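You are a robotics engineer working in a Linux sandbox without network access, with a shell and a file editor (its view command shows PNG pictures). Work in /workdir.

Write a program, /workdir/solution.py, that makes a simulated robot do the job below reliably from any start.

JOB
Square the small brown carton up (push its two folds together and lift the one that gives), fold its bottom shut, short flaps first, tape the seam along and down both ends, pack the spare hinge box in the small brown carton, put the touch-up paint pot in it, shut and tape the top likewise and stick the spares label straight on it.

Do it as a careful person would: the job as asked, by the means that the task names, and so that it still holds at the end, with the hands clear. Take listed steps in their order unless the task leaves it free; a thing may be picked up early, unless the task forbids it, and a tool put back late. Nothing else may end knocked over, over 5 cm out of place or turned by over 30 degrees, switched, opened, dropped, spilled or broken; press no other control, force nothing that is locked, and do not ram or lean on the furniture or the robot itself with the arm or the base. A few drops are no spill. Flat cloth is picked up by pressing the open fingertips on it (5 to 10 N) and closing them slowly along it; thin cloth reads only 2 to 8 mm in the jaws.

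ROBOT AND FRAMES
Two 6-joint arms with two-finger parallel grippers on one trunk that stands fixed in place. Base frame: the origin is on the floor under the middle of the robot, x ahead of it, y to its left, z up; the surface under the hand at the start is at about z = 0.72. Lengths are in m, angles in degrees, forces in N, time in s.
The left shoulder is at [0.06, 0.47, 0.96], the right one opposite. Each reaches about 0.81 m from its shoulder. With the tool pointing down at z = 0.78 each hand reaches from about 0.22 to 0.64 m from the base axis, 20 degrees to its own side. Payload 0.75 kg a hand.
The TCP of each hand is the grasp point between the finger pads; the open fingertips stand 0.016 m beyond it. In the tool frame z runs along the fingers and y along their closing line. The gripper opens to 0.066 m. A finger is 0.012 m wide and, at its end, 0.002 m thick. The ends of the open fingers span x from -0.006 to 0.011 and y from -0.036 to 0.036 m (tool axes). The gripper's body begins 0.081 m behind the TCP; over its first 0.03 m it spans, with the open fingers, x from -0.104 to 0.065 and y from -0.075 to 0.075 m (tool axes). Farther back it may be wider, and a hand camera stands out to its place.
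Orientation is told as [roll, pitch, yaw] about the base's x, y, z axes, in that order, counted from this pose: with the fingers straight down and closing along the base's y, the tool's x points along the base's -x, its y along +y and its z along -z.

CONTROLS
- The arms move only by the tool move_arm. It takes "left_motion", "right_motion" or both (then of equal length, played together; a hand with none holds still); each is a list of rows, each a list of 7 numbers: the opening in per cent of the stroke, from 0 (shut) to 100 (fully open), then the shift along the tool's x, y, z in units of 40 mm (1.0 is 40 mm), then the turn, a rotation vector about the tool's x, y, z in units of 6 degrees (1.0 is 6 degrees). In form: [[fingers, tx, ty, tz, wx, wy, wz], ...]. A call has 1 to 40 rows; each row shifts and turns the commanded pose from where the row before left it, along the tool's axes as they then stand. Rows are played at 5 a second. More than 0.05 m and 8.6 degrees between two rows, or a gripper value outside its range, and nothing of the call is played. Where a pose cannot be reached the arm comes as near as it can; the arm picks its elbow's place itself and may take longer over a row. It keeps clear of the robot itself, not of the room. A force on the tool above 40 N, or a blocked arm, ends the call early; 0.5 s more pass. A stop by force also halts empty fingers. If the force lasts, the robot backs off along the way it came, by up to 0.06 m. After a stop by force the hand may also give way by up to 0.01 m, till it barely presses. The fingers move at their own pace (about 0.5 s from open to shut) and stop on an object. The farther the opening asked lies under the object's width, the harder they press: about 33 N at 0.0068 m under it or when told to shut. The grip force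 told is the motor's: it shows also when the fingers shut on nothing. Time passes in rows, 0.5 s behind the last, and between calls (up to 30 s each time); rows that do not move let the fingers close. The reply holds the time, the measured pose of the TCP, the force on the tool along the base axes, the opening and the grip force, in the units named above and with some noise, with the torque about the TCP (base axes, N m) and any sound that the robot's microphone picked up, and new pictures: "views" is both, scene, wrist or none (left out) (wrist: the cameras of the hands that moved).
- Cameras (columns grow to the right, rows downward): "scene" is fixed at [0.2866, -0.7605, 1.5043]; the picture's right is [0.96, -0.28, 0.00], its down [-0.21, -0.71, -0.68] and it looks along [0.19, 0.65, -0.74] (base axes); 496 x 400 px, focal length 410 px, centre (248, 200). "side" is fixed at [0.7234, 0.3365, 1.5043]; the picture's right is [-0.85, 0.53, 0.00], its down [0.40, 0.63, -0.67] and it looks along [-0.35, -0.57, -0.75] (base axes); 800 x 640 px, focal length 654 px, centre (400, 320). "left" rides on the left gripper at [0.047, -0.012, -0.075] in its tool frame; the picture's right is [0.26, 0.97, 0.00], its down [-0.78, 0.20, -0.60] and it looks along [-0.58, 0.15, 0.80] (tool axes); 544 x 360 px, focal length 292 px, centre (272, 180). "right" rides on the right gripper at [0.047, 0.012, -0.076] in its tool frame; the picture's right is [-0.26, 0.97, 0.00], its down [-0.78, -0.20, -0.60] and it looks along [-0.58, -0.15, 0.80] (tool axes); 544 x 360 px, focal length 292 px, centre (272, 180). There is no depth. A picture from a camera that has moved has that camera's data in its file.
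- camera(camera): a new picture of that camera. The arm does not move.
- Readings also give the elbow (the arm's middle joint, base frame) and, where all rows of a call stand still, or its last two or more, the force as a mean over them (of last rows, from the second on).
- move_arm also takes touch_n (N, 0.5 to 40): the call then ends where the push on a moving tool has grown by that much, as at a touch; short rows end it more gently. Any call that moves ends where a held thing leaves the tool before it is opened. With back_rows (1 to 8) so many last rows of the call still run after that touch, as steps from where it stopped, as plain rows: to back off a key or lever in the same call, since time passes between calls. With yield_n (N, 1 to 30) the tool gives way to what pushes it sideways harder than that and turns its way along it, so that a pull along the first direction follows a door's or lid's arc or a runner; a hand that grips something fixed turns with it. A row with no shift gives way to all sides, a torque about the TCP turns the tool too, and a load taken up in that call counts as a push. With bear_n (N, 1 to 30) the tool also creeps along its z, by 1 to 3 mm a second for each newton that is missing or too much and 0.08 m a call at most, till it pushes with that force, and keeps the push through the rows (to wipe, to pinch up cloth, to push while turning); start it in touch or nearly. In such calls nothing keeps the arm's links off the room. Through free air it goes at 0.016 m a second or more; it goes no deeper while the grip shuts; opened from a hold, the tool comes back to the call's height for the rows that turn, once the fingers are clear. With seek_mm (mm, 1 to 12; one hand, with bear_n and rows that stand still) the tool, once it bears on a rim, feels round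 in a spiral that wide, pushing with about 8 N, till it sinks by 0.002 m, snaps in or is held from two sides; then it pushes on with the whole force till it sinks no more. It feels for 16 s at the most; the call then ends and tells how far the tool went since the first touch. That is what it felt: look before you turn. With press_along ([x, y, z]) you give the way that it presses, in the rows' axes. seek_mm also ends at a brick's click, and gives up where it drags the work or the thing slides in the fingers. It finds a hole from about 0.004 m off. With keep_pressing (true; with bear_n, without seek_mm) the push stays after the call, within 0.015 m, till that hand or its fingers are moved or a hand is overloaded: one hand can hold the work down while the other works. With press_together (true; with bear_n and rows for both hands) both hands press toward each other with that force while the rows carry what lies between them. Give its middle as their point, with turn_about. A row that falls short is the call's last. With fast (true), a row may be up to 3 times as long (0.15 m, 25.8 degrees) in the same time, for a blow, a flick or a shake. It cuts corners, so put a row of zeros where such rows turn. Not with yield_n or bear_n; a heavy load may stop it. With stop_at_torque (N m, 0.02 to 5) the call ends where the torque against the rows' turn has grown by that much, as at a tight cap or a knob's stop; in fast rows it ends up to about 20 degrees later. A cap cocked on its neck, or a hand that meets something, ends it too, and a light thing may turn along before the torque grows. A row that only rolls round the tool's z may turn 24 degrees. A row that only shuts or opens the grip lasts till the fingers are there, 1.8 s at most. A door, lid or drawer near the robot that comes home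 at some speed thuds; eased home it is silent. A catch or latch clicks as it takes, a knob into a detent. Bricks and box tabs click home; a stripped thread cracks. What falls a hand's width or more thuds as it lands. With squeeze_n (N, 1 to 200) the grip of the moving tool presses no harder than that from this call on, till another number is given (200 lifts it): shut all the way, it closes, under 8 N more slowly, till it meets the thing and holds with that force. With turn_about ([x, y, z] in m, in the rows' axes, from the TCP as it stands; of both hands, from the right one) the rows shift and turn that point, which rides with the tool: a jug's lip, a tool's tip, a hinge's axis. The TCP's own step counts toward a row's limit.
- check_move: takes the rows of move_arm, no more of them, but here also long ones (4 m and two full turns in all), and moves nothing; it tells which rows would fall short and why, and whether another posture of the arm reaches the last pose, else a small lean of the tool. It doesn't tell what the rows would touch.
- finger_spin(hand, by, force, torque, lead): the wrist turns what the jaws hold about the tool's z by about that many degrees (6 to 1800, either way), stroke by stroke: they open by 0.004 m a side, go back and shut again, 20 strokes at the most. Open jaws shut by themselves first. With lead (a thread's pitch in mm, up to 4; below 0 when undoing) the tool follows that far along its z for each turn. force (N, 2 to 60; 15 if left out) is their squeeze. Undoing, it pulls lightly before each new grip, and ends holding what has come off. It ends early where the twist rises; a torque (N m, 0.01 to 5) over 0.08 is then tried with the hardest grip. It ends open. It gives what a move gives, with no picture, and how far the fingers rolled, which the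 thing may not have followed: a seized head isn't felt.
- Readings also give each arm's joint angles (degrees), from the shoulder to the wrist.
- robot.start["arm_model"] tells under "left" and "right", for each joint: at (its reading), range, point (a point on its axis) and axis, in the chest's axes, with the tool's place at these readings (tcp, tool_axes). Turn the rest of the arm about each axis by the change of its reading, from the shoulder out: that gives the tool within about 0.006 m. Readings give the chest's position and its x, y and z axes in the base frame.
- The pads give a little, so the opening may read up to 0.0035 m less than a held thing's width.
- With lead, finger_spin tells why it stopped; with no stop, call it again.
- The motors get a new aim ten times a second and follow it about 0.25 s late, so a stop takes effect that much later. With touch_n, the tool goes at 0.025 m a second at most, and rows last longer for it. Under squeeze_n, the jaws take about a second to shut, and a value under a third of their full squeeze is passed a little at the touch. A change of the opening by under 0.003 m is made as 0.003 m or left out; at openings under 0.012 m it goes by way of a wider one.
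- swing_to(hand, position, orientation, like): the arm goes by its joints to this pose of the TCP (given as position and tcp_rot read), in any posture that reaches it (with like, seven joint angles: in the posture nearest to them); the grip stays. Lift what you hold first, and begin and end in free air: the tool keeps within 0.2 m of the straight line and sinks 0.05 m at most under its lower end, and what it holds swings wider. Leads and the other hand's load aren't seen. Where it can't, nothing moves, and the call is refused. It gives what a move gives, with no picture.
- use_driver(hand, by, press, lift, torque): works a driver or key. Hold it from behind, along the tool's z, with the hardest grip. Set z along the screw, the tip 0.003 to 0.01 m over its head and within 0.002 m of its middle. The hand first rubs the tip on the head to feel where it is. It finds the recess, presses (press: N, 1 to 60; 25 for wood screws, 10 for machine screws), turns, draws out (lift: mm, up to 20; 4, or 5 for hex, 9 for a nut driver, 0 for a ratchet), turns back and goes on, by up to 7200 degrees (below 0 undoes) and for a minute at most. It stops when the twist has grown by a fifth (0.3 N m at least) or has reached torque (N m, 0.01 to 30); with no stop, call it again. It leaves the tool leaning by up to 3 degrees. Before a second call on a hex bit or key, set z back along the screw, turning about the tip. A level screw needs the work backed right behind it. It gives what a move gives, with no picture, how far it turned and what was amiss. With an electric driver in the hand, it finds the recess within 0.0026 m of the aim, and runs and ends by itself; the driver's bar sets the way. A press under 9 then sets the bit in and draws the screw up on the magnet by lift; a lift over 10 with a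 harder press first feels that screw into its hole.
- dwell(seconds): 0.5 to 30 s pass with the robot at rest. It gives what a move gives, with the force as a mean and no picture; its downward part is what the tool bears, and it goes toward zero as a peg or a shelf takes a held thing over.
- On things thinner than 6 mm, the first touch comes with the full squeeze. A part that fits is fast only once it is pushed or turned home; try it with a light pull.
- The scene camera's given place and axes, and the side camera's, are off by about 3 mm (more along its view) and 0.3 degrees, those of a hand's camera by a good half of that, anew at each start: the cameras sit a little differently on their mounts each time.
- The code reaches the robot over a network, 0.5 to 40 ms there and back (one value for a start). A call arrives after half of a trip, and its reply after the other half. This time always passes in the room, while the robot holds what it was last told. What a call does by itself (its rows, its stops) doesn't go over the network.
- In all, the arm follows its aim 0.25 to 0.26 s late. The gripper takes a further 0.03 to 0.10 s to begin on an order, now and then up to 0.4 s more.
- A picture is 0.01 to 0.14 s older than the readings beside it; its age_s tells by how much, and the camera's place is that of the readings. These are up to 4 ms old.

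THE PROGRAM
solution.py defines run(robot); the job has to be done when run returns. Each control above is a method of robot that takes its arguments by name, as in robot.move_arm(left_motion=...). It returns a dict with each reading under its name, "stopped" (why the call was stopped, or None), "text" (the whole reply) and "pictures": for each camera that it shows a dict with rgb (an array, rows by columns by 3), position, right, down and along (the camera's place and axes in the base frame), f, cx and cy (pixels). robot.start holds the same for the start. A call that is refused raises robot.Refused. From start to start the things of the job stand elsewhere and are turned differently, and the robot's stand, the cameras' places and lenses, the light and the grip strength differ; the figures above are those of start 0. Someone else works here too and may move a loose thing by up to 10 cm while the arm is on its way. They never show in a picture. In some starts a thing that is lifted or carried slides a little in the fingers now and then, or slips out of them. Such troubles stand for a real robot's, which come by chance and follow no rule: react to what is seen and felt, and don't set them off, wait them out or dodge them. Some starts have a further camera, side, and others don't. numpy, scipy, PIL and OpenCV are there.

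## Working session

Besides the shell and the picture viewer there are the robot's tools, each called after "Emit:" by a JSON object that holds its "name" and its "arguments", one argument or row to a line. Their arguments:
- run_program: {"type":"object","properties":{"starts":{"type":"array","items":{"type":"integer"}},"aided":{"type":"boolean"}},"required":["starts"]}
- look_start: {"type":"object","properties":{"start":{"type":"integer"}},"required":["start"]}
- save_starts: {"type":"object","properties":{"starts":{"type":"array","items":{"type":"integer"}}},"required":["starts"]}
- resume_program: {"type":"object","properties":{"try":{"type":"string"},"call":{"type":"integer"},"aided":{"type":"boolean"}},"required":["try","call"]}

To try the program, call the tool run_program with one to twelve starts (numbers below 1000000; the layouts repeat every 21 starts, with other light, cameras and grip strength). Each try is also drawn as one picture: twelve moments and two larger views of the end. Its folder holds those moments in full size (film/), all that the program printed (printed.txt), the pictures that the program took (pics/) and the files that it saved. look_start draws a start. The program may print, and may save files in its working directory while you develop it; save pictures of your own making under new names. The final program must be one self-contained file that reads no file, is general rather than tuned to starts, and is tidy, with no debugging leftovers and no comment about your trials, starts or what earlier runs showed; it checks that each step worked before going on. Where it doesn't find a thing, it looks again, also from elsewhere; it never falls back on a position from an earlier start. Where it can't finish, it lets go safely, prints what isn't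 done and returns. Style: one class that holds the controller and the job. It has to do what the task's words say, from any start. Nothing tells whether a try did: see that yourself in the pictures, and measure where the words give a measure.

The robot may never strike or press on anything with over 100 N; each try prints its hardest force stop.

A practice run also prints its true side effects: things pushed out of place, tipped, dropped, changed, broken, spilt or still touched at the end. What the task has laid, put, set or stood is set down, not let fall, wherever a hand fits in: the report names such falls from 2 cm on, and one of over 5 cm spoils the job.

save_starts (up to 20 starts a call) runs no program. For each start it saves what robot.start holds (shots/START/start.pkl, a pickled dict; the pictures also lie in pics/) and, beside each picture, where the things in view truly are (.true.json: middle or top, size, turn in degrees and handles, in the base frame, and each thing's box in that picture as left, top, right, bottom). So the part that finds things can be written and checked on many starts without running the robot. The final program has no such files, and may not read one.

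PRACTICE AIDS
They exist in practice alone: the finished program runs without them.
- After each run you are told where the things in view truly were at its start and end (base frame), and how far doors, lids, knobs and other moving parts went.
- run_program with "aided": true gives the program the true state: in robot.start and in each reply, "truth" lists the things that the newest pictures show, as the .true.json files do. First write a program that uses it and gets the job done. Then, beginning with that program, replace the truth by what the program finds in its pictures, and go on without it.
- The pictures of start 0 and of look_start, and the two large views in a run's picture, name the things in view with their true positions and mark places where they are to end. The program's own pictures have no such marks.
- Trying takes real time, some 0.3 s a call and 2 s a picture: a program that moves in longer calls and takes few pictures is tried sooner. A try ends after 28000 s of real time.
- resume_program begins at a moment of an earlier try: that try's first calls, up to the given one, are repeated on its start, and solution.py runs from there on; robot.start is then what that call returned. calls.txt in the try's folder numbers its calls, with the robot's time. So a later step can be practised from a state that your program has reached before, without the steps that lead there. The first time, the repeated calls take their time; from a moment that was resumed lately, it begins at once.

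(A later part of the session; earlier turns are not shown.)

```bash
cd /workdir && cat src/m_ctl.py
```

```text
# ------------------------------------------------------------ the controller

# Spread of the unknowns: camera mount (mm, degrees), then the arm's errors as links() takes them.
ARM_SPREAD = vec(*[1.7] * 3, *[0.17] * 3, 1.2, 0.6, 0.8, 3, 2, 3, 3, 3, 2, 0.25, 0.25, 1.5, 1.5, 1.5)
ERROR_SPREAD = {'left': ARM_SPREAD, 'right': ARM_SPREAD, 'scene': vec(3, 3, 6, 0.3, 0.3, 0.3)}
# The joints come to rest this far from their aim: always the same way (sag), and against their motion.
SAG = {'left': vec(0, 0.45, 0.15, 0, 0.1, 0), 'right': vec(0, 0.45, 0.15, 0, 0.1, 0)}
STIFFNESS = vec(1.3, 3.2, 3.2, 1.0, 1.0, 0.19)
FRICTION = vec(0.03, 0.65, 0.5, 0.35, 0.22, 0.18)
SURVEY = {
    'left': [(63, 16, 94, -14, 58, 2), (64, 10, 81, -21, 83, -8), (22, 40, 45, 23, 110, -53),
             (29, -16, 104, 4, 72, -68), (-4, 1, 122, 79, 85, 6), (-2, 22, 83, 75, 94, 41),
             (53, 2, 106, 4, 30, 128), (52, 12, 98, 0, 72, 40)],
    'right': [(43, -15, 108, -2, 70, 91), (31, -16, 138, 48, 33, 27), (-25, 27, 75, 72, 105, 56),
              (-49, -15, 124, 61, 102, 10), (31, 47, 40, -5, 109, -29), (54, -3, 114, -55, 94, -40),
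              (-17, -33, 121, 2, 68, -97), (0, -8, 112, 0, 78, -5)],
}
PARK = vec(15, -25, 100, 0, 90, 0)
OPEN, SHUT = 100.0, 0.0


class Job:
    """Controller and job. Poses are true poses (p, R) in the base frame; the arms' errors are calibrated out."""

    def __init__(self, robot):
        self.robot = robot
        self.reply = robot.start
        self.error = {name: np.zeros(len(spread)) for name, spread in ERROR_SPREAD.items()}
        self.grip = {hand: OPEN for hand in HANDS}
        self.command, self.goal, self.trim, self.way, self.press = {}, {}, {}, {}, {}
        self.load = {hand: (0.0, np.zeros(3)) for hand in HANDS}
        self.carried = {hand: np.zeros((0, 4)) for hand in HANDS}
        self.point = {hand: Z * TIP for hand in HANDS}
        self.blocks = {}
        for hand in HANDS:
            self.start_from_reading(hand)

    # ----- readings

    def call(self, control, **arguments):
        reply = getattr(self.robot, control)(**arguments)
        if 'left_position' in reply:
            self.reply = reply
        return reply

    def joints(self, hand):
        return np.delete(np.array(self.reply[hand + '_joint angles'], float), 2)

    def read_pose(self, hand):
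        turn = Rotation.from_euler('xyz', self.reply[hand + '_tcp_rot'], degrees=True).as_matrix()
        return np.array(self.reply[hand + '_position'], float), turn @ DOWN

    def pose(self, hand):
        """Where the tool truly is."""
        return corrected(hand, self.joints(hand), self.error[hand][6:], *self.read_pose(hand))

    def aim(self, hand):
        """Where the tool was last sent."""
        return fk(hand, self.goal[hand], self.error[hand][6:])

    def opening(self, hand):
        return self.reply[hand + '_opening']

    def force(self, hand):
        return np.array(self.reply[hand + '_wrist_force'], float)

    def start_from_reading(self, hand):
        self.command[hand] = self.read_pose(hand)
        self.goal[hand] = self.joints(hand)
        self.trim[hand] = np.zeros(6)
        self.way[hand] = np.zeros(6)
        self.press[hand] = np.zeros(3)

    # ----- motion

    def solve(self, hand, pose, near=None):
        q = ik(hand, pose[0], pose[1], self.goal[hand] if near is None else near, self.error[hand][6:])
        if q is None or joint_margin(q) < 1:
            raise RuntimeError(f'the {hand} hand cannot reach {np.round(pose[0], 3)} {q if q is None else q.round()}')
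        return q

    def room(self, hand, q, poses):
        """How freely, in degrees, the joints go from q through these poses; below 0 where they cannot."""
        at, room = fk(hand, q, self.error[hand][6:]), joint_margin(q)
        for pose in poses:
            for between in self.line(at, pose, self.steps(at, pose, 1.0)):
                new = ik(hand, *between, q, self.error[hand][6:])
                if new is None:
                    return -99
                room, q = min(room, joint_margin(new), 60 - np.abs(new - q).max()), new
            at = pose
        return room

    def posture(self, hand, poses):
        """Joint readings for the first pose, in a wrist posture that lasts through the others."""
        choices = [ik(hand, *poses[0], q, self.error[hand][6:]) for q in ik_all(hand, *poses[0])]
        choices = [(self.room(hand, q, poses[1:]), q) for q in choices if q is not None]
        if not choices or max(room for room, q in choices) < 1:
            raise RuntimeError(f'the {hand} hand cannot reach {np.round(poses[0][0], 3)} {[(round(r), q.round()) for r, q in choices]}')
        return max(choices, key=lambda c: min(c[0], 15) - np.abs(c[1] - self.goal[hand]).max() / 30)[1]

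    @staticmethod
    def line(a, b, n):
        turn = log_rot(a[1].T @ b[1])
        return [(a[0] + (b[0] - a[0]) * k / n, a[1] @ rotvec(turn * k / n)) for k in range(1, n + 1)]

    @staticmethod
    def steps(a, b, speed):
        """How many rows the way from pose a to pose b takes; at speed 1 a row is 30 mm or 6.5 degrees."""
        return max(1, int(np.ceil(max(norm(b[0] - a[0]) / 0.03, angle_between(a[1], b[1]) / 6.5) / speed - 1e-3)))

    def by_joints(self, hand, q_from, q_to, speed=1.0):
        poses = [fk(hand, q_from + (q_to - q_from) * k / 8) for k in range(9)]
        pace = max(max(norm(b[0] - a[0]) / 0.03, angle_between(a[1], b[1]) / 6.5) for a, b in zip(poses, poses[1:]))
        n = max(1, int(np.ceil(max(pace * 8, np.abs(q_to - q_from).max() / 10) / speed)))
        return [q_from + (q_to - q_from) * k / n for k in range(1, n + 1)]

    def by_lines(self, ways, speed=1.0):
        """Joint rows along straight lines through the poses of ways {hand: poses}, the hands in step."""
        rows = {hand: [] for hand in ways}
        at = {hand: self.aim(hand) for hand in ways}
        for leg in range(max(len(poses) for poses in ways.values())):
            to = {hand: poses[min(leg, len(poses) - 1)] for hand, poses in ways.items()}
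            n = max(self.steps(at[hand], to[hand], speed) for hand in ways)
            for hand in ways:
                for pose in self.line(at[hand], to[hand], n):
                    last = rows[hand][-1] if rows[hand] else self.goal[hand]
                    q = self.solve(hand, pose, last)
                    if np.abs(q - last).max() > 75:
                        raise RuntimeError(f'the {hand} wrist would flip over at {np.round(pose[0], 3)}')
                    rows[hand].append(q)
            at = to
        return rows

    def lead(self, hand, q, press):
        """How far the soft joints must be aimed ahead to bear their load and to press (N, tool axes)."""
        weight, centre = self.load[hand]
        torques = np.zeros(6)
        if weight:
            torques += joint_torques(hand, q, Z * weight, centre)
        if press.any():
            torques += joint_torques(hand, q, fk(hand, q)[1] @ press, self.point[hand])
        return torques / STIFFNESS - SAG[hand] + self.trim[hand]

    def play(self, rows, grip=None, press=None, rest=0, **options):
        """Plays joint rows {hand: [q]}, aiming ahead of sag and friction. Tells whether they all ran.

        press {hand: force in the tool's axes} is reached over the first rows and lasts till it is changed.
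        """
        self.grip.update(grip or {})
        before = dict(self.press)
        self.press.update(press or {})
        count = max(len(qs) for qs in rows.values()) + rest
        motions, states = {}, {}
        for hand, qs in rows.items():
            (p0, R0), q0, way = self.command[hand], self.goal[hand], self.way[hand]
            motions[hand], states[hand] = [], []
            for k, q in enumerate(list(qs) + [qs[-1] if len(qs) else q0] * (count - len(qs))):
                way = np.clip(way + (q - q0) / 0.3, -1, 1)
                force = before[hand] + (self.press[hand] - before[hand]) * min(1, (k + 1) / min(count, 4))
                p, R = fk(hand, q + self.lead(hand, q, force) + FRICTION * way) if len(qs) else (p0, R0)
                shift, turn = R0.T @ (p - p0), np.degrees(log_rot(R0.T @ R))
                shift, turn = shift * min(1, 0.049 / (norm(shift) + 1e-9)), turn * min(1, 8.5 / (norm(turn) + 1e-9))
                motions[hand].append([self.grip[hand], *(shift / 0.04).tolist(), *(turn / 6).tolist()])
                p0, R0, q0 = p0 + R0 @ shift, R0 @ rotvec(np.radians(turn)), q
                states[hand].append(((p0, R0), q0, way))
        for first in range(0, count, 40):
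            last = min(first + 40, count) - 1
            for hand in rows:
                self.command[hand], self.goal[hand], self.way[hand] = states[hand][last]
            reply = self.call('move_arm', **{hand + '_motion': motions[hand][first:last + 1] for hand in rows},
                              **options)
            if reply['stopped'] or 'out of reach' in reply['text']:
                for hand in HANDS if reply['stopped'] else rows:
                    self.start_from_reading(hand)
                return False
        return True

    def move(self, speed=1.0, left=None, right=None, **options):
        """Moves one hand or both along straight lines; each is given a pose or a list of poses."""
        ways = {hand: way if isinstance(way, list) else [way]
                for hand, way in zip(HANDS, (left, right)) if way is not None}
        return self.play(self.by_lines(ways, speed), **options)

    def shift(self, hand, step, speed=1.0, **options):
        p, R = self.aim(hand)
        return self.move(speed, **{hand: (p + step, R)}, **options)

    def swing(self, left=None, right=None, speed=1.0, **options):
        """Moves one hand or both by their joints, in free air: to joint readings, to a pose,
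        or to the first of a list of poses that are to follow."""
        rows = {}
        for hand, to in zip(HANDS, (left, right)):
            if to is not None:
                self.trim[hand] = np.zeros(6)
                q = to if isinstance(to, np.ndarray) else self.posture(hand, to if isinstance(to, list) else [to])
                rows[hand] = self.by_joints(hand, self.goal[hand], q, speed)
        return self.play(rows, **options)

    def balls(self, hand, q):
        return arm_balls(hand, q, self.error[hand][6:], np.vstack([hand_balls(0.066), self.carried[hand]]))

    def clearance(self, hand, q, other=None):
        """The least gap between this arm at joint readings q and the room, the things and the other arm."""
        other_hand = HANDS[hand == 'left']
        balls = self.balls(hand, q)
        return min(gap_to_blocks(balls, FIXTURES + list(self.blocks.values())),
                   gap_between(balls, self.balls(other_hand, self.goal[other_hand] if other is None else other)))

    def route(self, hand, q_to):
        """Joint readings by way of which the arm gets to q_to with room to spare; or None."""
        q_from = self.goal[hand]
        ends = [(q, self.clearance(hand, q)) for q in (q_from, q_to)]

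        def free(a, b):
            n = int(np.abs(b - a).max() / 4) + 2
            for k in sorted(range(1, n), key=lambda k: k % 4):
                q = a + (b - a) * k / n
                need = min([0.03] + [gap - 0.004 + 0.001 * np.abs(q - end).max() for end, gap in ends])
                if self.clearance(hand, q) < need:
                    return False
            return True

        def raised(q, by):
            return np.clip(q + vec(-0.4 * by * np.sign(q[0]), -by, 0, 0, 0, 0), JOINT_LOW + 2, JOINT_HIGH - 2)

        ways = [[]] + [[raised((q_from + q_to) / 2, by)] for by in (10, 20, 35)]
        ways += [[raised(q_from, by), raised(q_to, by)] for by in (10, 20, 35, 50)]
        ways += [[vec(*PARK[:3], *q_from[3:]), vec(*PARK[:3], *q_to[3:])],
                 [raised(q_from, 20), vec(*PARK[:3], *q_from[3:]), vec(*PARK[:3], *q_to[3:]), raised(q_to, 20)]]
        random = np.random.default_rng(0)
        ways += [[raised(q + random.normal(size=6) * vec(12, 8, 15, 25, 25, 25), 20) for q in (q_from, q_to)]
                 for _ in range(150)]
        for way in ways:
            stops = [q_from]
            for q in way + [q_to]:
                a = stops[-1]
                if a[4] * q[4] < 0:  # the wrist passes its straight posture with the other joints at rest
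                    middle = a + (q - a) * a[4] / (a[4] - q[4])
                    stops += [middle + vec(0, 0, 0, 0, bend * np.sign(a[4]), 0) for bend in (14, -18)]
                stops.append(q)
            if all(free(a, b) for a, b in zip(stops, stops[1:])):
                return stops
        return None

    def travel(self, left=None, right=None, speed=1.2, **options):
        """Like swing, but round whatever is in the way; one arm after the other."""
        targets = {hand: to if isinstance(to, np.ndarray) else self.posture(hand, to if isinstance(to, list) else [to])
                   for hand, to in zip(HANDS, (left, right)) if to is not None}
        grip = options.pop('grip', {})
        for hand in sorted(targets, key=lambda hand: -self.clearance(hand, targets[hand])):
            stops = self.route(hand, targets[hand])
            if stops is None:
                raise RuntimeError(f'the {hand} arm finds no free way')
            self.trim[hand] = np.zeros(6)
            rows = []
            for a, b in zip(stops, stops[1:]):
                rows += list(np.linspace(a, b, 5)[1:]) if a[4] * b[4] < 0 else self.by_joints(hand, a, b, speed)
            if not self.play({hand: rows}, grip={hand: grip.get(hand, self.grip[hand])}, **options):
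                raise RuntimeError(f'the {hand} arm was stopped on its way')

    def settle(self, *hands, within=0.0015):
        """Makes up for what the soft joints lag behind their goal. For use in free air."""
        for _ in range(3):
            off = [hand for hand in hands if norm(self.pose(hand)[0] - self.aim(hand)[0]) > within
                   or angle_between(self.pose(hand)[1], self.aim(hand)[1]) > 1.0]
            if not off:
                break
            for hand in off:
                lag = np.clip(self.goal[hand] - self.joints(hand), -2, 2)
                lag[np.abs(lag) < 0.08] = 0
                self.trim[hand] = np.clip(self.trim[hand] + 0.9 * lag, -2, 2)
                self.way[hand] = np.clip(self.way[hand] + lag / 0.3, -1, 1)
            self.play({hand: [self.goal[hand]] for hand in off}, rest=1)

    def fingers(self, left=None, right=None, **options):
        grip = {hand: value for hand, value in zip(HANDS, (left, right)) if value is not None}
        self.play({hand: [] for hand in grip}, grip=grip, rest=3, **options)

    # ----- cameras

    def placed(self, view):
        view['p'], view['R'] = camera_pose(view, self.error[view['name']])
        return view

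    def look(self, name):
        picture = self.call('camera', camera=name)['pictures'][name]
        return self.placed(make_view(name, picture, self.joints(name) if name in HANDS else None))

    def survey(self):
        """Pictures of the table from many postures of both arms."""
        views = []
        for k, (left, right) in enumerate(zip(SURVEY['left'], SURVEY['right'])):
            self.swing(vec(*left), vec(*right), speed=1.2, rest=2)
            views += [self.look(hand) for hand in HANDS]
            if k == 3:
                views.append(self.look('scene'))
        return views

    def calibrate(self, views, extra=None):
        """Finds the errors of the arms and cameras that make the pictures agree with each other.

        extra() may give further residuals, in units of their spread, that depend on the views' poses.
        """
        names = list(ERROR_SPREAD)
        spread = np.concatenate([ERROR_SPREAD[name] for name in names])
        cuts = np.cumsum([len(ERROR_SPREAD[name]) for name in names])[:-1]
        pairs = [(a, b, *match(a, b, 6 if extra else 50)) for a, b in itertools.combinations(views, 2)]
        pairs = [pair for pair in pairs if len(pair[2]) >= 6]

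        def residuals(x):
            self.error = dict(zip(names, np.split(x, cuts)))
            for view in views:
                self.placed(view)
            misses = [epipolar_error(a, b, rays(a, pa), rays(b, pb)) for a, b, pa, pb in pairs]
            return np.concatenate(misses + [extra() if extra else []])

        x = np.concatenate([self.error[name] for name in names])
        for scale in (1, 1) if extra else (20, 10, 5, 2.5, 1.5, 1, 1):
            r = residuals(x)
            jacobian = np.array([(residuals(x + e * 1e-3) - r) / 1e-3 for e in np.eye(len(x))]).T
            step = np.zeros(len(x))
            for _ in range(8):
                weight = 1 / (1 + ((r + jacobian @ step) / scale) ** 2) ** 2 / max(scale, 1.5) ** 2
                step = -np.linalg.solve(jacobian.T @ (jacobian * weight[:, None]) + np.diag(spread ** -2.0),
                                        jacobian.T @ (weight * r) + x / spread ** 2)
            x = x + step
        return int(np.sum(np.abs(residuals(x)) < 1.5))
```

```bash
cd /workdir && for f in dev/dev.py dev/gun.py dev/car.py dev/fold.py dev/lf.py dev/tape.py dev/flip.py dev/e27.py dev/e31.py mk.py; do echo "#### $f"; cat $f; done
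```

```text
#### dev/dev.py

import pickle, base64, traceback, copy
np.set_printoptions(precision=3,suppress=True,linewidth=200)
class Dev(Job):
    def __init__(s,robot):
        s.T={}; s.n=0; s.states={}; s.log=[]
        Job.__init__(s,robot)
        if STATE: s.__dict__.update(pickle.loads(base64.b64decode(STATE)))
        s.truth(robot.start)
    def truth(s,r):
        for t in r.get('truth') or []: s.T[t['name'].replace('small brown carton','C')]=t
    def snap(s): s.states[s.n]=pickle.dumps({k:v for k,v in s.__dict__.items() if k not in('robot','reply','states','views','log')})
    def call(s,control,**kw):
        r=Job.call(s,control,**kw); s.n+=1; s.truth(r)
        if r['stopped']:
            print(f'#{s.n} STOP',r['stopped'][:90])
            if 'touch_n' not in kw and not s.__dict__.get('tolerant'): s.snap(); raise RuntimeError('stopped')
        for l in r['text'].split('\n'):
            if l.split(':')[0] not in KNOWN and not l.startswith(('left_','right_','stopped')) and 'joints allow' not in l: print(f'#{s.n} TEXT',l[:200])
        if control=='move_arm' and not r['stopped']: s.log.append({h:(s.command[h],s.joints(h),s.force(h),r[h+'_torque'],s.way[h]) for h in HANDS})
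        s.snap(); return r
    def play(s,*a,**k):
        ok=Job.play(s,*a,**k); s.snap()
        if type(s.robot).__name__=='R':
            for h,qs in a[0].items():
                if len(qs) and min(q[2] for q in qs)<66: print('WARN q3',h,round(min(q[2] for q in qs)),[f.name+':'+str(f.lineno) for f in traceback.extract_stack()[3:-2]])
        return ok
    def rep(s,h,tag=''):
        p,R=s.pose(h); pc,Rc=s.aim(h)
        print(f"#{s.n} {tag} {h[0]} p{p} e{((p-pc)*1000).round(0)} F{s.force(h).round()} q{s.joints(h).round(0)} o{s.opening(h)}")
    def state(s,tag=''):
        T=s.T; g=lambda k:(lambda v:'-' if v is None else str(round(v)))(T.get(k,{}).get('now'))
        c=T.get('C',{})
        print(f"#{s.n} {tag} C{c.get('centre')} yaw {c.get('yaw')} tilt {c.get('tilt')} wall {g('C left wall')} botLRFB",*[g(f'C {a} bottom flap') for a in('left','right','front','back')],'top',*[g(f'C {a} top flap') for a in('left','right','front','back')])
    def pic(s,*names):
        for n in names: s.call('camera',camera=n)
    def cal(s):
        s.views=s.survey(); n=s.calibrate(s.views); print('cal',n,*[s.error[h][6:].round(1) for h in HANDS]); s.snap()
KNOWN={'stops so far','time_s','chest position','chest axes','taken'}
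def run(robot):
    c=Dev(robot)
    try: experiment(c)
    except Exception as e: print('ERROR',[f'{f.name}:{f.lineno}' for f in traceback.extract_tb(e.__traceback__)[1:]],repr(e))
    pickle.dump(c.states,open('states.pkl','wb')); pickle.dump(c.log,open('log.pkl','wb'))
#### dev/gun.py
ROLLER=vec(.141,-.05,0); GRASP=vec(-.048,-.018,.0); GAM=40
GT=frame([sind(GAM),0,-cosd(GAM)],y=[0,-1,0])
def gunR(travel,beta):
    t=unit(travel); u=-t*cosd(beta)-Z*sind(beta); v=-t*sind(beta)+Z*cosd(beta)
    return np.column_stack([u,v,np.cross(u,v)])
def gun_tool(roller,Rg): return roller+Rg@(GRASP-ROLLER),Rg@GT
def gstate(c,tag=''):
    g=c.T['red tape gun']; ce=vec(*g['centre']); hd=vec(*g['handles'][0])
    p,R=c.pose('right'); Rg=R@GT.T; o=p-Rg@GRASP
    print(f"#{c.n} {tag} gun ce{(Rg.T@(ce-o)*1000).round()} he{(Rg.T@(hd-o-Rg@vec(-.094,-.017,0))*1000).round()} roller{o+Rg@ROLLER} low {g['foot_top_z'][0]} F{c.force('right').round()} T{c.reply['right_torque']}")
def pick_gun(c):
    g=c.T['red tape gun']; o=vec(*g['centre']); Rg=rot(Z,g['yaw'])
    p=o+Rg@GRASP; R=Rg@GT
    c.travel(right=[(p+vec(0,0,.07),R),(p,R),(p+vec(0,0,.09),R)],grip={"right":80}); c.move(.6,right=(p,R)); c.settle('right'); c.rep('right')
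    c.fingers(right=SHUT); gstate(c)
    c.shift("right",Z*.09,.6); c.rep('right'); gstate(c)
def gun_true(c,h='right'):
    """gun pose in tool frame from truth"""
    if type(c.robot).__name__=='R': c.ginh=(-GT.T@GRASP,GT.T); return
    g=c.T['red tape gun']; ce=vec(*g['centre']); hd=vec(*g['handles'][0])
    p,R=c.pose(h); v=-R[:,1]
    u=unit(ce-hd-v*.017); v=unit(v-u*(u@v)); Rg=np.column_stack([u,v,np.cross(u,v)])
    c.ginh=(R.T@(ce-p),R.T@Rg); return ce,Rg
def gtool(c,roller,Rg):
    o,G=c.ginh; R=Rg@G.T
    return roller-Rg@ROLLER-R@o,R
def groller(c,h='right'):
    p,R=c.pose(h); o,G=c.ginh
    return p+R@(o+G@ROLLER)
def lookat(hand,eye,target,up=Z):
    """tool pose that puts the hand camera at eye looking at target"""
    cp,cR=CAMERA_MOUNT[hand]
    Rc=frame(target-eye,y=-up); R=Rc@cR.T
    return eye-R@cp,R
def spy(c,hand,eye,target,low=.80):
    """joints that put the hand camera at eye looking at target, any roll, wrist high"""
    best=None
    for a in range(0,360,15):
        z=unit(target-eye); up=rot(z,a)@(Z if abs(z[2])<.95 else X)
        p,R=lookat(hand,eye,target,up)
        try: q=c.posture(hand,[(p,R)])
        except RuntimeError: continue
        pts=[p+R@vec(*v) for v in((0,.036,.016),(0,-.036,.016),(-.104,0,-.081),(.065,0,-.081),(0,.075,-.081),(0,-.075,-.081),(0,0,-.2))]
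        if min(v[2] for v in pts)<low: continue
        s=-R[2,2]+min(joint_margin(q),20)/40
        if best is None or s>best[0]: best=s,q
    if best is None: raise RuntimeError('no spy pose')
    return best[1]
#### dev/car.py
def cframe(c):
    C=c.T['C']; o=vec(*C['centre']); o[2]=.72
    Rc=rot(Z,C['yaw']+90); return o,Rc
def tip(p,R,y=0,x=0): return p-R@vec(x,y,TIP),R
def square(c,last=92):
    o,Rc=cframe(c); P=lambda x,y,z:o+Rc@vec(x,y,z)
    RL=lambda t:Rc@frame([0,-sind(t),-cosd(t)],x=[0,-1,0])
    RR=lambda t:Rc@frame([0,sind(t),-cosd(t)],x=[-1,0,0])   # y axis = +y/up: outer finger is -y
    L=lambda y,z,t:tip(P(0,y,z),RL(t),x=.006)
    Rt=lambda y,z,t:tip(P(0,y,z),RR(t),y=-.034)
    c.swing(left=L(.15,.12,8),right=Rt(-.31,.12,30),grip={'left':SHUT,'right':OPEN})
    c.move(left=L(.14,.015,8),right=Rt(-.305,.015,30)); c.settle('left','right')
    c.move(.3,left=L(.135,.002,8),right=Rt(-.30,.002,30)); c.rep('left'); c.rep('right')
    c.move(.2,left=L(.121,.002,8),right=Rt(-.278,.002,30)); c.rep('left'); c.rep('right'); c.state()
    def both(a):
        r=np.interp(a,[0,30,60,90],[.158,.15,.135,.125]); s=np.interp(a,[50,90],[0,.07]); tl=np.interp(a,[50,90],[8,22]); tr=np.interp(a,[20,90],[30,45])
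        return L(.121-s*cosd(a)+.002*(s>0),.002+s*sind(a),tl),Rt(-.12-r*cosd(a)-.002*sind(a),.002+r*sind(a),tr)
    for a0,a1 in((0,15),(15,30),(30,60),(60,last)):
        w=[both(a) for a in np.linspace(a0,a1,5)[1:]]
        c.move(.5,left=[x[0] for x in w],right=[x[1] for x in w]); c.rep('left'); c.rep('right'); c.state(a1)
    c.pic('side')
def brief(c,tag):
    T=c.T; C=T['C']; e=lambda h:((c.pose(h)[0]-c.aim(h)[0])*1000).round()
    print(f"#{c.n} {tag} C{C['centre']} yaw{C['yaw']} tilt{C['tilt']} wall {T['C left wall']['now']} L{e('left')}{c.force('left').round()} R{e('right')}{c.force('right').round()}")
def cpose(c):
    """true middle of the tube and axes: ex (toward left wall), ey (front->back), ez (bottom->top)"""
    g=lambda k:vec(*c.T['C '+k]['centre'])
    l,r=g('left wall'),g('right wall'); m=(l+r)/2
    ex=unit(l-r); ez=-vec(*c.T['C back wall']['axis']); ez=unit(ez-ex*(ez@ex)); ey=unit(g('back wall')-m); ey=unit(ey-ex*(ey@ex)-ez*(ey@ez))
    return m,ex,ey,ez
def pinch_poses(m,a,hw,l,lam,xs=(1,1)):
    out={}
    for h,s,f in zip(HANDS,(1,-1),xs):
        R=frame(-s*a*cosd(lam)+l*sind(lam),x=l*f); out[h]=tip(m+s*a*hw,R,x=.005*f)
    return out
def carried(P,m,m2,Rot): return {h:(m2+Rot@(p-m),Rot@R) for h,(p,R) in P.items()}
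def hold(c,P,a,F): c.move(left=P['left'],right=P['right'],press={h:P[h][1].T@(-s*a*F) for h,s in zip(HANDS,(1,-1))},rest=3)
def rel(c,tag):
    m,ex,ey,ez=cpose(c); out=[]; nx=np.cross(ey,ez)
    for h,n in zip(HANDS,('left','right')):
        p,R=c.pose(h); w=vec(*c.T[f'C {n} wall']['centre']); t=p+R[:,2]*TIP-w
        out.append((np.array([t@nx,t@ey,t@ez,R[:,1]@nx*.066])*1000).round())
    print(f'#{c.n}',tag,*out,'wall',c.T['C left wall']['now'],'tilt',c.T['C']['tilt'],*[((c.pose(h)[0]-c.aim(h)[0])*1000).round() for h in HANDS],*[c.force(h).round() for h in HANDS])
def standing(c):
    g=lambda k:vec(*c.T['C '+k]['centre'])
    l,r=g('left wall'),g('right wall'); m=(l+r)/2; a=unit((r-l)*vec(1,1,0))
    return m,a
#### dev/fold.py
def flap_pose(o,out,half,rim,ang,r,tau):
    """fingers spread along the hinge, on the outer face of the flap whose outward direction is out; camera outward"""
    R=frame(-Z*cosd(tau)-out*sind(tau),x=out)
    p=o+Z*(rim+r*cosd(ang))+out*(half-r*sind(ang))+(out*cosd(ang)+Z*sind(ang))*.0035
    return tip(p,R,x=-.005*np.clip((90-ang-tau)/10,-1,1))
#### dev/lf.py
def up(P,d): return {h:(p+Z*d,R) for h,(p,R) in P.items()}
def backed(P,d): return {h:(p-R[:,2]*d,R) for h,(p,R) in P.items()}
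def errs(c): print('    ',*[((c.pose(h)[0]-c.aim(h)[0])*1000).round() for h in HANDS],*[c.force(h).round() for h in HANDS])
def stand(c):
    if type(c.robot).__name__=='R' and 'planned' in c.__dict__: return c.planned
    m,a=standing(c); a=a if a[0]-a[1]>0 else -a
    return vec(m[0],m[1],.72),a,np.cross(Z,a)
def yaw_long(c,end,psi,rim=.187):
    o,a,b=stand(c)
    G={'left':(o+b*.0865-a*.02+Z*(rim+.067),frame(-Z*cosd(35)+a*sind(35),x=-a)),'right':(o-b*.0865+a*.0+Z*(rim+.067),frame(-Z*cosd(15)-a*sind(15),x=-a))}
    turn=psi-heading(a)
    W=[carried(G,o,o+(end-o)*f+Z*.008,rot(Z,turn*f)) for f in np.linspace(0,1,7)]+[carried(G,o,end,rot(Z,turn))]
    U=backed(G,.07)
    c.swing(**{h:[U[h],G[h]]+[w[h] for w in W] for h in HANDS},grip={'left':OPEN,'right':OPEN})
    c.move(.6,**G); c.settle(*HANDS); c.fingers(SHUT,SHUT); c.state('grip')
    c.move(.5,**{h:[w[h] for w in W] for h in HANDS}); c.state('turned')
    c.planned=(end,rot(Z,psi)@X,rot(Z,psi)@Y)
def long_flaps(c,rim=.187):
    o,a,b=stand(c); print(o,a)
    def Lg(ang):
        out={}; r=np.interp(ang,[0,90],[.068,.055]); tau=42
        for h,s,along in(('left',1,-.01),('right',-1,-.01)):
            out[h]=flap_pose(o+a*along,b*s,.085,rim,ang,r,tau)
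        return out
    c.swing(**{h:[up(Lg(-20),.04)[h],Lg(-20)[h],Lg(90)[h]] for h in HANDS},grip={'left':40,'right':40})
    c.move(.6,**Lg(-20)); c.settle(*HANDS)
    c.move(.5,**{h:[Lg(t)[h] for t in(0,15,30,45,60,75,90,96)] for h in HANDS}); c.state('folded'); errs(c)
    return Lg
def hold_pose(o,a,b,rim,along=-.07,tilt=40,turn=45):
    w=rot(Z,-turn)@-a
    return tip(o+a*along+Z*(rim+.002),frame(-Z*cosd(tilt)-w*sind(tilt),x=w),x=.005)
def long_flaps2(c,rim=.187):
    o,a,b=stand(c); print(o,a)
    def Lg(s,ang): return flap_pose(o-a*.01*0+a*.02,b*s,.085,rim,ang,np.interp(ang,[0,90],[.066,.05]),42)
    R=Lg(1,0)[1]; back=tip(o+a*.02+b*.089+Z*(rim-.018),R,x=-.005)
    off=lambda P,d:(P[0]+d,P[1])
    c.blocks['carton']=block(o+Z*.137,(.245,.175,.275),heading(a)); c.travel(left=[off(back,b*.04+Z*.04),back,Lg(1,90)],right=[off(Lg(-1,-20),Z*.02-b*.02),Lg(-1,-20),Lg(-1,90)],grip={'left':OPEN,'right':OPEN})
    c.move(.7,left=[off(back,b*.02),back],right=Lg(-1,-20))
    P=Lg(-1,90)
    c.move(.6,right=[Lg(-1,t) for t in(0,20,40,60,75,90)]); c.move(right=P,press={'right':P[1].T@(-Z*6)},rest=2); c.state('right folded'); errs(c)
    c.move(.6,left=[off(back,b*.015),Lg(1,-15)]+[Lg(1,t) for t in(0,20,40,60,75,90,97)]); c.state('left folded'); errs(c)
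    return Lg
def long_flaps3(c,rim=.187):
    o,a,b=stand(c); print(o,a)
    def Lg(s,ang): return flap_pose(o+a*.03,b*s,.085,rim,ang,np.interp(ang,[0,90],[.066,.05]),42)
    off=lambda P,d:(P[0]+d,P[1])
    c.blocks['carton']=block(o+Z*.137,(.245,.175,.275),heading(a))
    def fold(h,s):
        c.fingers(**{h:OPEN}); c.move(.7,**{h:backed({h:c.aim(h)},.06)[h]})
        c.travel(**{h:[off(Lg(s,-20),Z*.02+b*s*.02),Lg(s,-20),Lg(s,90)]})
        P=Lg(s,90); c.move(.6,**{h:[Lg(s,t) for t in(-20,0,20,40,60,75,90)]}); c.move(**{h:P},press={h:P[1].T@(-Z*5)},rest=2); c.state(h+' folded'); errs(c)
    fold('right',-1); fold('left',1)
    return Lg
def leaning(w,tilt): return frame(-Z*cosd(tilt)-w*sind(tilt),x=w)
def long_flaps4(c,rim=.187):
    o,a,b=stand(c)
    def Lg(s,ang):
        R=leaning(rot(Z,35)@b if s>0 else -b,42); r=np.interp(ang,[0,90],[.066,.052])
        p=o+a*(-.02 if s>0 else .03)+Z*(rim+r*cosd(ang))+b*s*(.085-r*sind(ang))+(b*s*cosd(ang)+Z*sind(ang))*.0035
        return tip(p,R,x=-.005*np.clip((48-ang)/10,-1,1))
    off=lambda P,d:(P[0]+d,P[1])
    c.blocks['carton']=block(o+Z*(rim+.087)/2,(.245,.175,rim+.087),heading(a))
    def fold(h,s):
        c.fingers(**{h:OPEN}); c.move(.7,**{h:backed({h:c.aim(h)},.06)[h]})
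        c.travel(**{h:[off(Lg(s,-20),Z*.02+b*s*.02),Lg(s,-20),Lg(s,90)]},grip={h:SHUT if s>0 else OPEN})
        P=Lg(s,90); c.move(.6,**{h:[Lg(s,t) for t in(-20,0,20,40,60,75,90)]}); c.move(**{h:P},press={h:P[1].T@(-Z*6)},rest=2); c.state(h+' folded'); errs(c)
    fold('right',-1); fold('left',1)
    c.move(.7,left=[Lg(1,70),Lg(1,40),off(Lg(1,30),Z*.04+Y*.02)],press={'left':np.zeros(3)})
    o,a,b=stand(c); H=hold_pose(o,a,b,rim)
    c.move(.8,left=(H[0]+Z*.08+b*.02,H[1]),grip={'left':OPEN}); c.move(.5,left=[(H[0]+Z*.04+b*.01,H[1]),H],press={'left':H[1].T@(-Z*5)},rest=2); c.state('held'); errs(c)
    c.move(.6,right=[Lg(-1,70),off(Lg(-1,70),Z*.06-b*.06)],press={'right':np.zeros(3)})
#### dev/tape.py
def gun_setup(c):
    o,G=c.ginh; c.load['right']=(5.4,o+G@vec(.01,0,0)); c.point['right']=o+G@ROLLER
    c.carried['right']=np.array([(*(o+G@vec(*p)),r) for p,r in(((.036,.009,0),.06),((.141,-.05,0),.03),((.1,-.03,0),.03),((-.13,-.018,0),.025),((-.06,-.018,0),.025))])
def gun_go(c,path,F,speed=.4,tag='',rest=0,**kw):
    """path: [(roller, beta)], F: force on the carton in base axes"""
    W=[gtool(c,p,gunR(c.t,b)) for p,b in path]
    c.move(speed,right=W,press={'right':W[-1][1].T@F},rest=rest,**kw)
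    if type(c.robot).__name__=='R': return
    keep=c.ginh; ce,Rg=gun_true(c); c.ginh=keep
    o,a,b=stand(c); loc=lambda p:(vec((p-o)@a,(p-o)@b,p[2]-c.__dict__.get('top',.9085))*1000).round()
    be=np.degrees(np.arctan2(-Rg[2,0],Rg[:,0]@a))
    I=lambda v:' '.join(str(int(x)) for x in v); print(f"#{c.n} {tag}",I(loc(path[-1][0])),'|',I(loc(groller(c))),'|',I(loc(ce+Rg@ROLLER)),'b',round(be),'F',I(c.force('right')),'C',I(o[:2]*1000),round(heading(a)))
def q1fix(c,gain=.8):
    h='right'; c.trim[h][0]=np.clip(c.trim[h][0]+gain*(c.goal[h][0]-c.joints(h)[0]),-3,3)
def tape_pass(c,top):
    o,a,b=stand(c); c.t=-a; r=.013; far=.1235; h='right'
    P=lambda s,z:o*vec(1,1,0)+a*s+Z*(top+z)
    dry=type(c.robot).__name__=='R'
    gun_go(c,[(P(far+r,-.04),104)],0*Z,.3,'near')
    gun_go(c,[(P(far+r,-.04),104)],-a*5.5,.3,'wall',rest=5)
    gun_go(c,[(P(far+r,0),104)],-a*5.5,.3,'up')
    dz=0 if dry else np.clip(top-groller(c)[2],0,.015)
    gun_go(c,[(P(far+r*.8,r*.6+dz),100),(P(far+r*.3,r+dz+.002),96)],-a*2.5,.15,'corner')
    gun_go(c,[(P(far-.006,r+dz),84)],-a*1,.3,'over')
    gun_go(c,[(P(far-.008,r),80)],-Z*9-a*1,.3,'press',rest=2)
    gun_go(c,[(P(far-.04,r),78)],-Z*11-a*1,.3,'top')
    c.move(.3,left=(c.aim('left')[0]+Z*.025,c.aim('left')[1]),press={'left':np.zeros(3)})
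    R=leaning(rot(Z,30)@b,45); H=tip(o+a*.0+b*.062+Z*(top-.72),R,x=.005)
    c.move(.6,left=[(H[0]+Z*.025,H[1])],grip={'left':SHUT}); c.move(.3,left=H); c.move(left=H,press={'left':R.T@(-Z*9)},rest=3)
    for s,be,F in((.04,78,11),(0,78,11),(-.04,75,11),(-.08,60,10),(-.105,45,8)):
        q1fix(c); gun_go(c,[(P(s,r),be)],-Z*F-a*1,.3,'top')
    near_end(c,top)
def near_end(c,top):
    o,a,b=stand(c); c.t=-a; r=.013; far=.1235; h='right'
    P=lambda s,z:o*vec(1,1,0)+a*s+Z*(top+z)
    q1fix(c); gun_go(c,[(P(-far+.004,r),37)],-Z*7-a*1,.2,'edge')
    gun_go(c,[(P(-far-r*.8,r*.5),35),(P(-far-r-.002,-.008),34)],-Z*3-a*1,.15,'beyond')
    c.trim['right'][0]=0
    gun_go(c,[(P(-far-r,-.010),34)],a*5.5-Z*3,.2,'in',rest=4)
    gun_go(c,[(P(-far-r,-.05),34)],a*5.5-Z*2,.2,'down')
    H=c.aim('left')
    for be in(44,52,60):
        gun_go(c,[(P(-far-r,-.05),be)],a*5.5,.4,f'tilt{be}')
    gun_go(c,[(P(-far-.04,-.04),55)],a*0,.4,'away'); gun_go(c,[(P(-far-.06,.08),60)],a*0,.5,'away')
    c.move(.4,left=[(H[0]+Z*.03,H[1]),(H[0]+Z*.1+b*.06,H[1])],press={'left':np.zeros(3)})
#### dev/flip.py
def put_gun(c,o,yaw):
    Rg=rot(Z,yaw); og,G=c.ginh; R=Rg@G.T; p=o-R@og
    c.travel(right=[(p+Z*.07,R),(p,R)],speed=.8); c.move(.4,right=(p+Z*.012,R)); c.load['right']=(0.,np.zeros(3)); c.move(.2,right=(p,R),rest=2)
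    c.fingers(right=80); c.carried['right']=np.zeros((0,4)); c.point['right']=Z*TIP; c.move(.6,right=(p+Z*.07,R)); g=c.T['red tape gun']; print('gun',g['centre'],g['yaw'])
def ends(g,a,roll,lam,gap=0.):
    """a points to the right hand's end"""
    l=rot(a,roll)@-Z; out={}; k=np.clip(lam/5,-1,1)
    for h,s in zip(HANDS,(-1,1)):
        R=frame(-s*a*cosd(lam)+l*sind(lam),x=-l); out[h]=tip(g+s*a*(.1225+gap)-l*.005*k,R,x=.005*k)
    return out
def squeeze(P,a,F): return {h:P[h][1].T@(-s*a*F) for h,s in zip(HANDS,(-1,1))}
def flip(c,end,sense=1,F=10):
    o,a,b=stand(c); g=o+Z*.126; psi=heading(a); A=lambda p:rot(Z,p)@X
    mid=vec(end[0],end[1],.905); low=vec(end[0],end[1],.783)
    keys=[(g+Z*.015,psi,0,55)]+[(g+(mid-g)*f+Z*.015*(1-f),psi+(-90-psi)*f,0,55-30*f) for f in(.25,.5,.75,1)]
    keys+=[(mid,-90,sense*t,25*cosd(t)) for t in(30,60,90,120,150,180)]+[(low+Z*.03,-90,sense*180,-40),(low,-90,sense*180,-42)]
    W=[ends(g_,A(p),r,l) for g_,p,r,l in keys]; P=ends(g,a,0,55); Q=ends(g,a,0,55,.02)
    c.blocks['carton']=block(o+Z*.095,(.245,.175,.19),psi)
    c.travel(**{h:[up(Q,.08)[h],Q[h],P[h]]+[w[h] for w in W] for h in HANDS},grip={'left':OPEN,'right':OPEN})
    c.move(.7,**Q); c.settle(*HANDS); c.move(.3,**P); c.move(**P,press=squeeze(P,a,F),rest=4); rel(c,'held')
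    for w,k in zip(W,keys):
        c.move(.5,**w,press=squeeze(w,A(k[1]),F)); rel(c,str(k[1:]))
    c.move(**W[-1],press={h:np.zeros(3) for h in HANDS},rest=3); E=ends(low,A(-90),sense*180,-42,.025); c.move(.4,**E); c.move(**up(E,.12)); c.state('flipped')
    c.planned=(vec(end[0],end[1],.72),-Y,X)
#### dev/e27.py
def experiment(c):
    yaw_long(c,vec(.34,-.113,.72),-28)
    long_flaps4(c)
    pick_gun(c); gun_true(c)
    o,a,b=stand(c); c.t=-a; gun_setup(c); top=.9085; r=.013
    c.blocks['carton']=block(o+Z*.095,(.245,.175,.19),heading(a))
    P=lambda s,z:o*vec(1,1,0)+a*s+Z*z; far=.1235
    c.travel(right=[gtool(c,P(far+.04,top+.02),gunR(-a,90)),gtool(c,P(far+.03,top-.04),gunR(-a,104)),gtool(c,P(0,top+r),gunR(-a,75)),gtool(c,P(-far-r,top-.05),gunR(-a,35))],speed=.8)
    gun_go(c,[(P(far+.03,top-.04),104)],0*Z,.5,'pre'); c.settle('right'); gun_true(c); gun_setup(c); c.rep('right'); c.pic('left')
    tape_pass(c,top)
    c.travel(right=vec(15,-5,110,*c.goal['right'][3:])); c.pic('side')
    c.travel(left=spy(c,'left',P(-.25,1.0)+b*.1,P(-far,top-.03),.88)); c.pic('left')
#### dev/e31.py
def experiment(c):
    top=.9085; o,a,b=stand(c); P=lambda s,z:o*vec(1,1,0)+a*s+Z*z
    c.travel(left=spy(c,'left',P(-.25,1.0)+b*.1,P(-.12,top-.03),.88),grip={'left':OPEN}); c.pic('left')
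    gun_true(c); put_gun(c,vec(.434,-.557,.749),-1)
    flip(c,(.36,-.08),SENSE); c.pic('side')
#### mk.py
#!/usr/bin/env python3
"""mk.py exp1.py [exp2.py ...] [@try:call]  -> solution.py (dev build)"""
import sys,glob,pickle,base64
src=''.join(open(f).read() for f in sorted(glob.glob('/workdir/src/[a-y]_*.py')))
state=None; files=[]
for a in sys.argv[1:]:
    if a[0]=='@':
        t,n=a[1:].split(':'); d=glob.glob(f'/workdir/runs/{t}*')[0]
        state=base64.b64encode(pickle.load(open(d+'/states.pkl','rb'))[int(n)]).decode(); print(d)
    else: files.append(a)
out=src+f'\nSTATE={state!r}\n'+open('/workdir/dev/dev.py').read()+''.join(open(f).read() for f in files)
compile(out,'solution.py','exec'); open('/workdir/solution.py','w').write(out)
```

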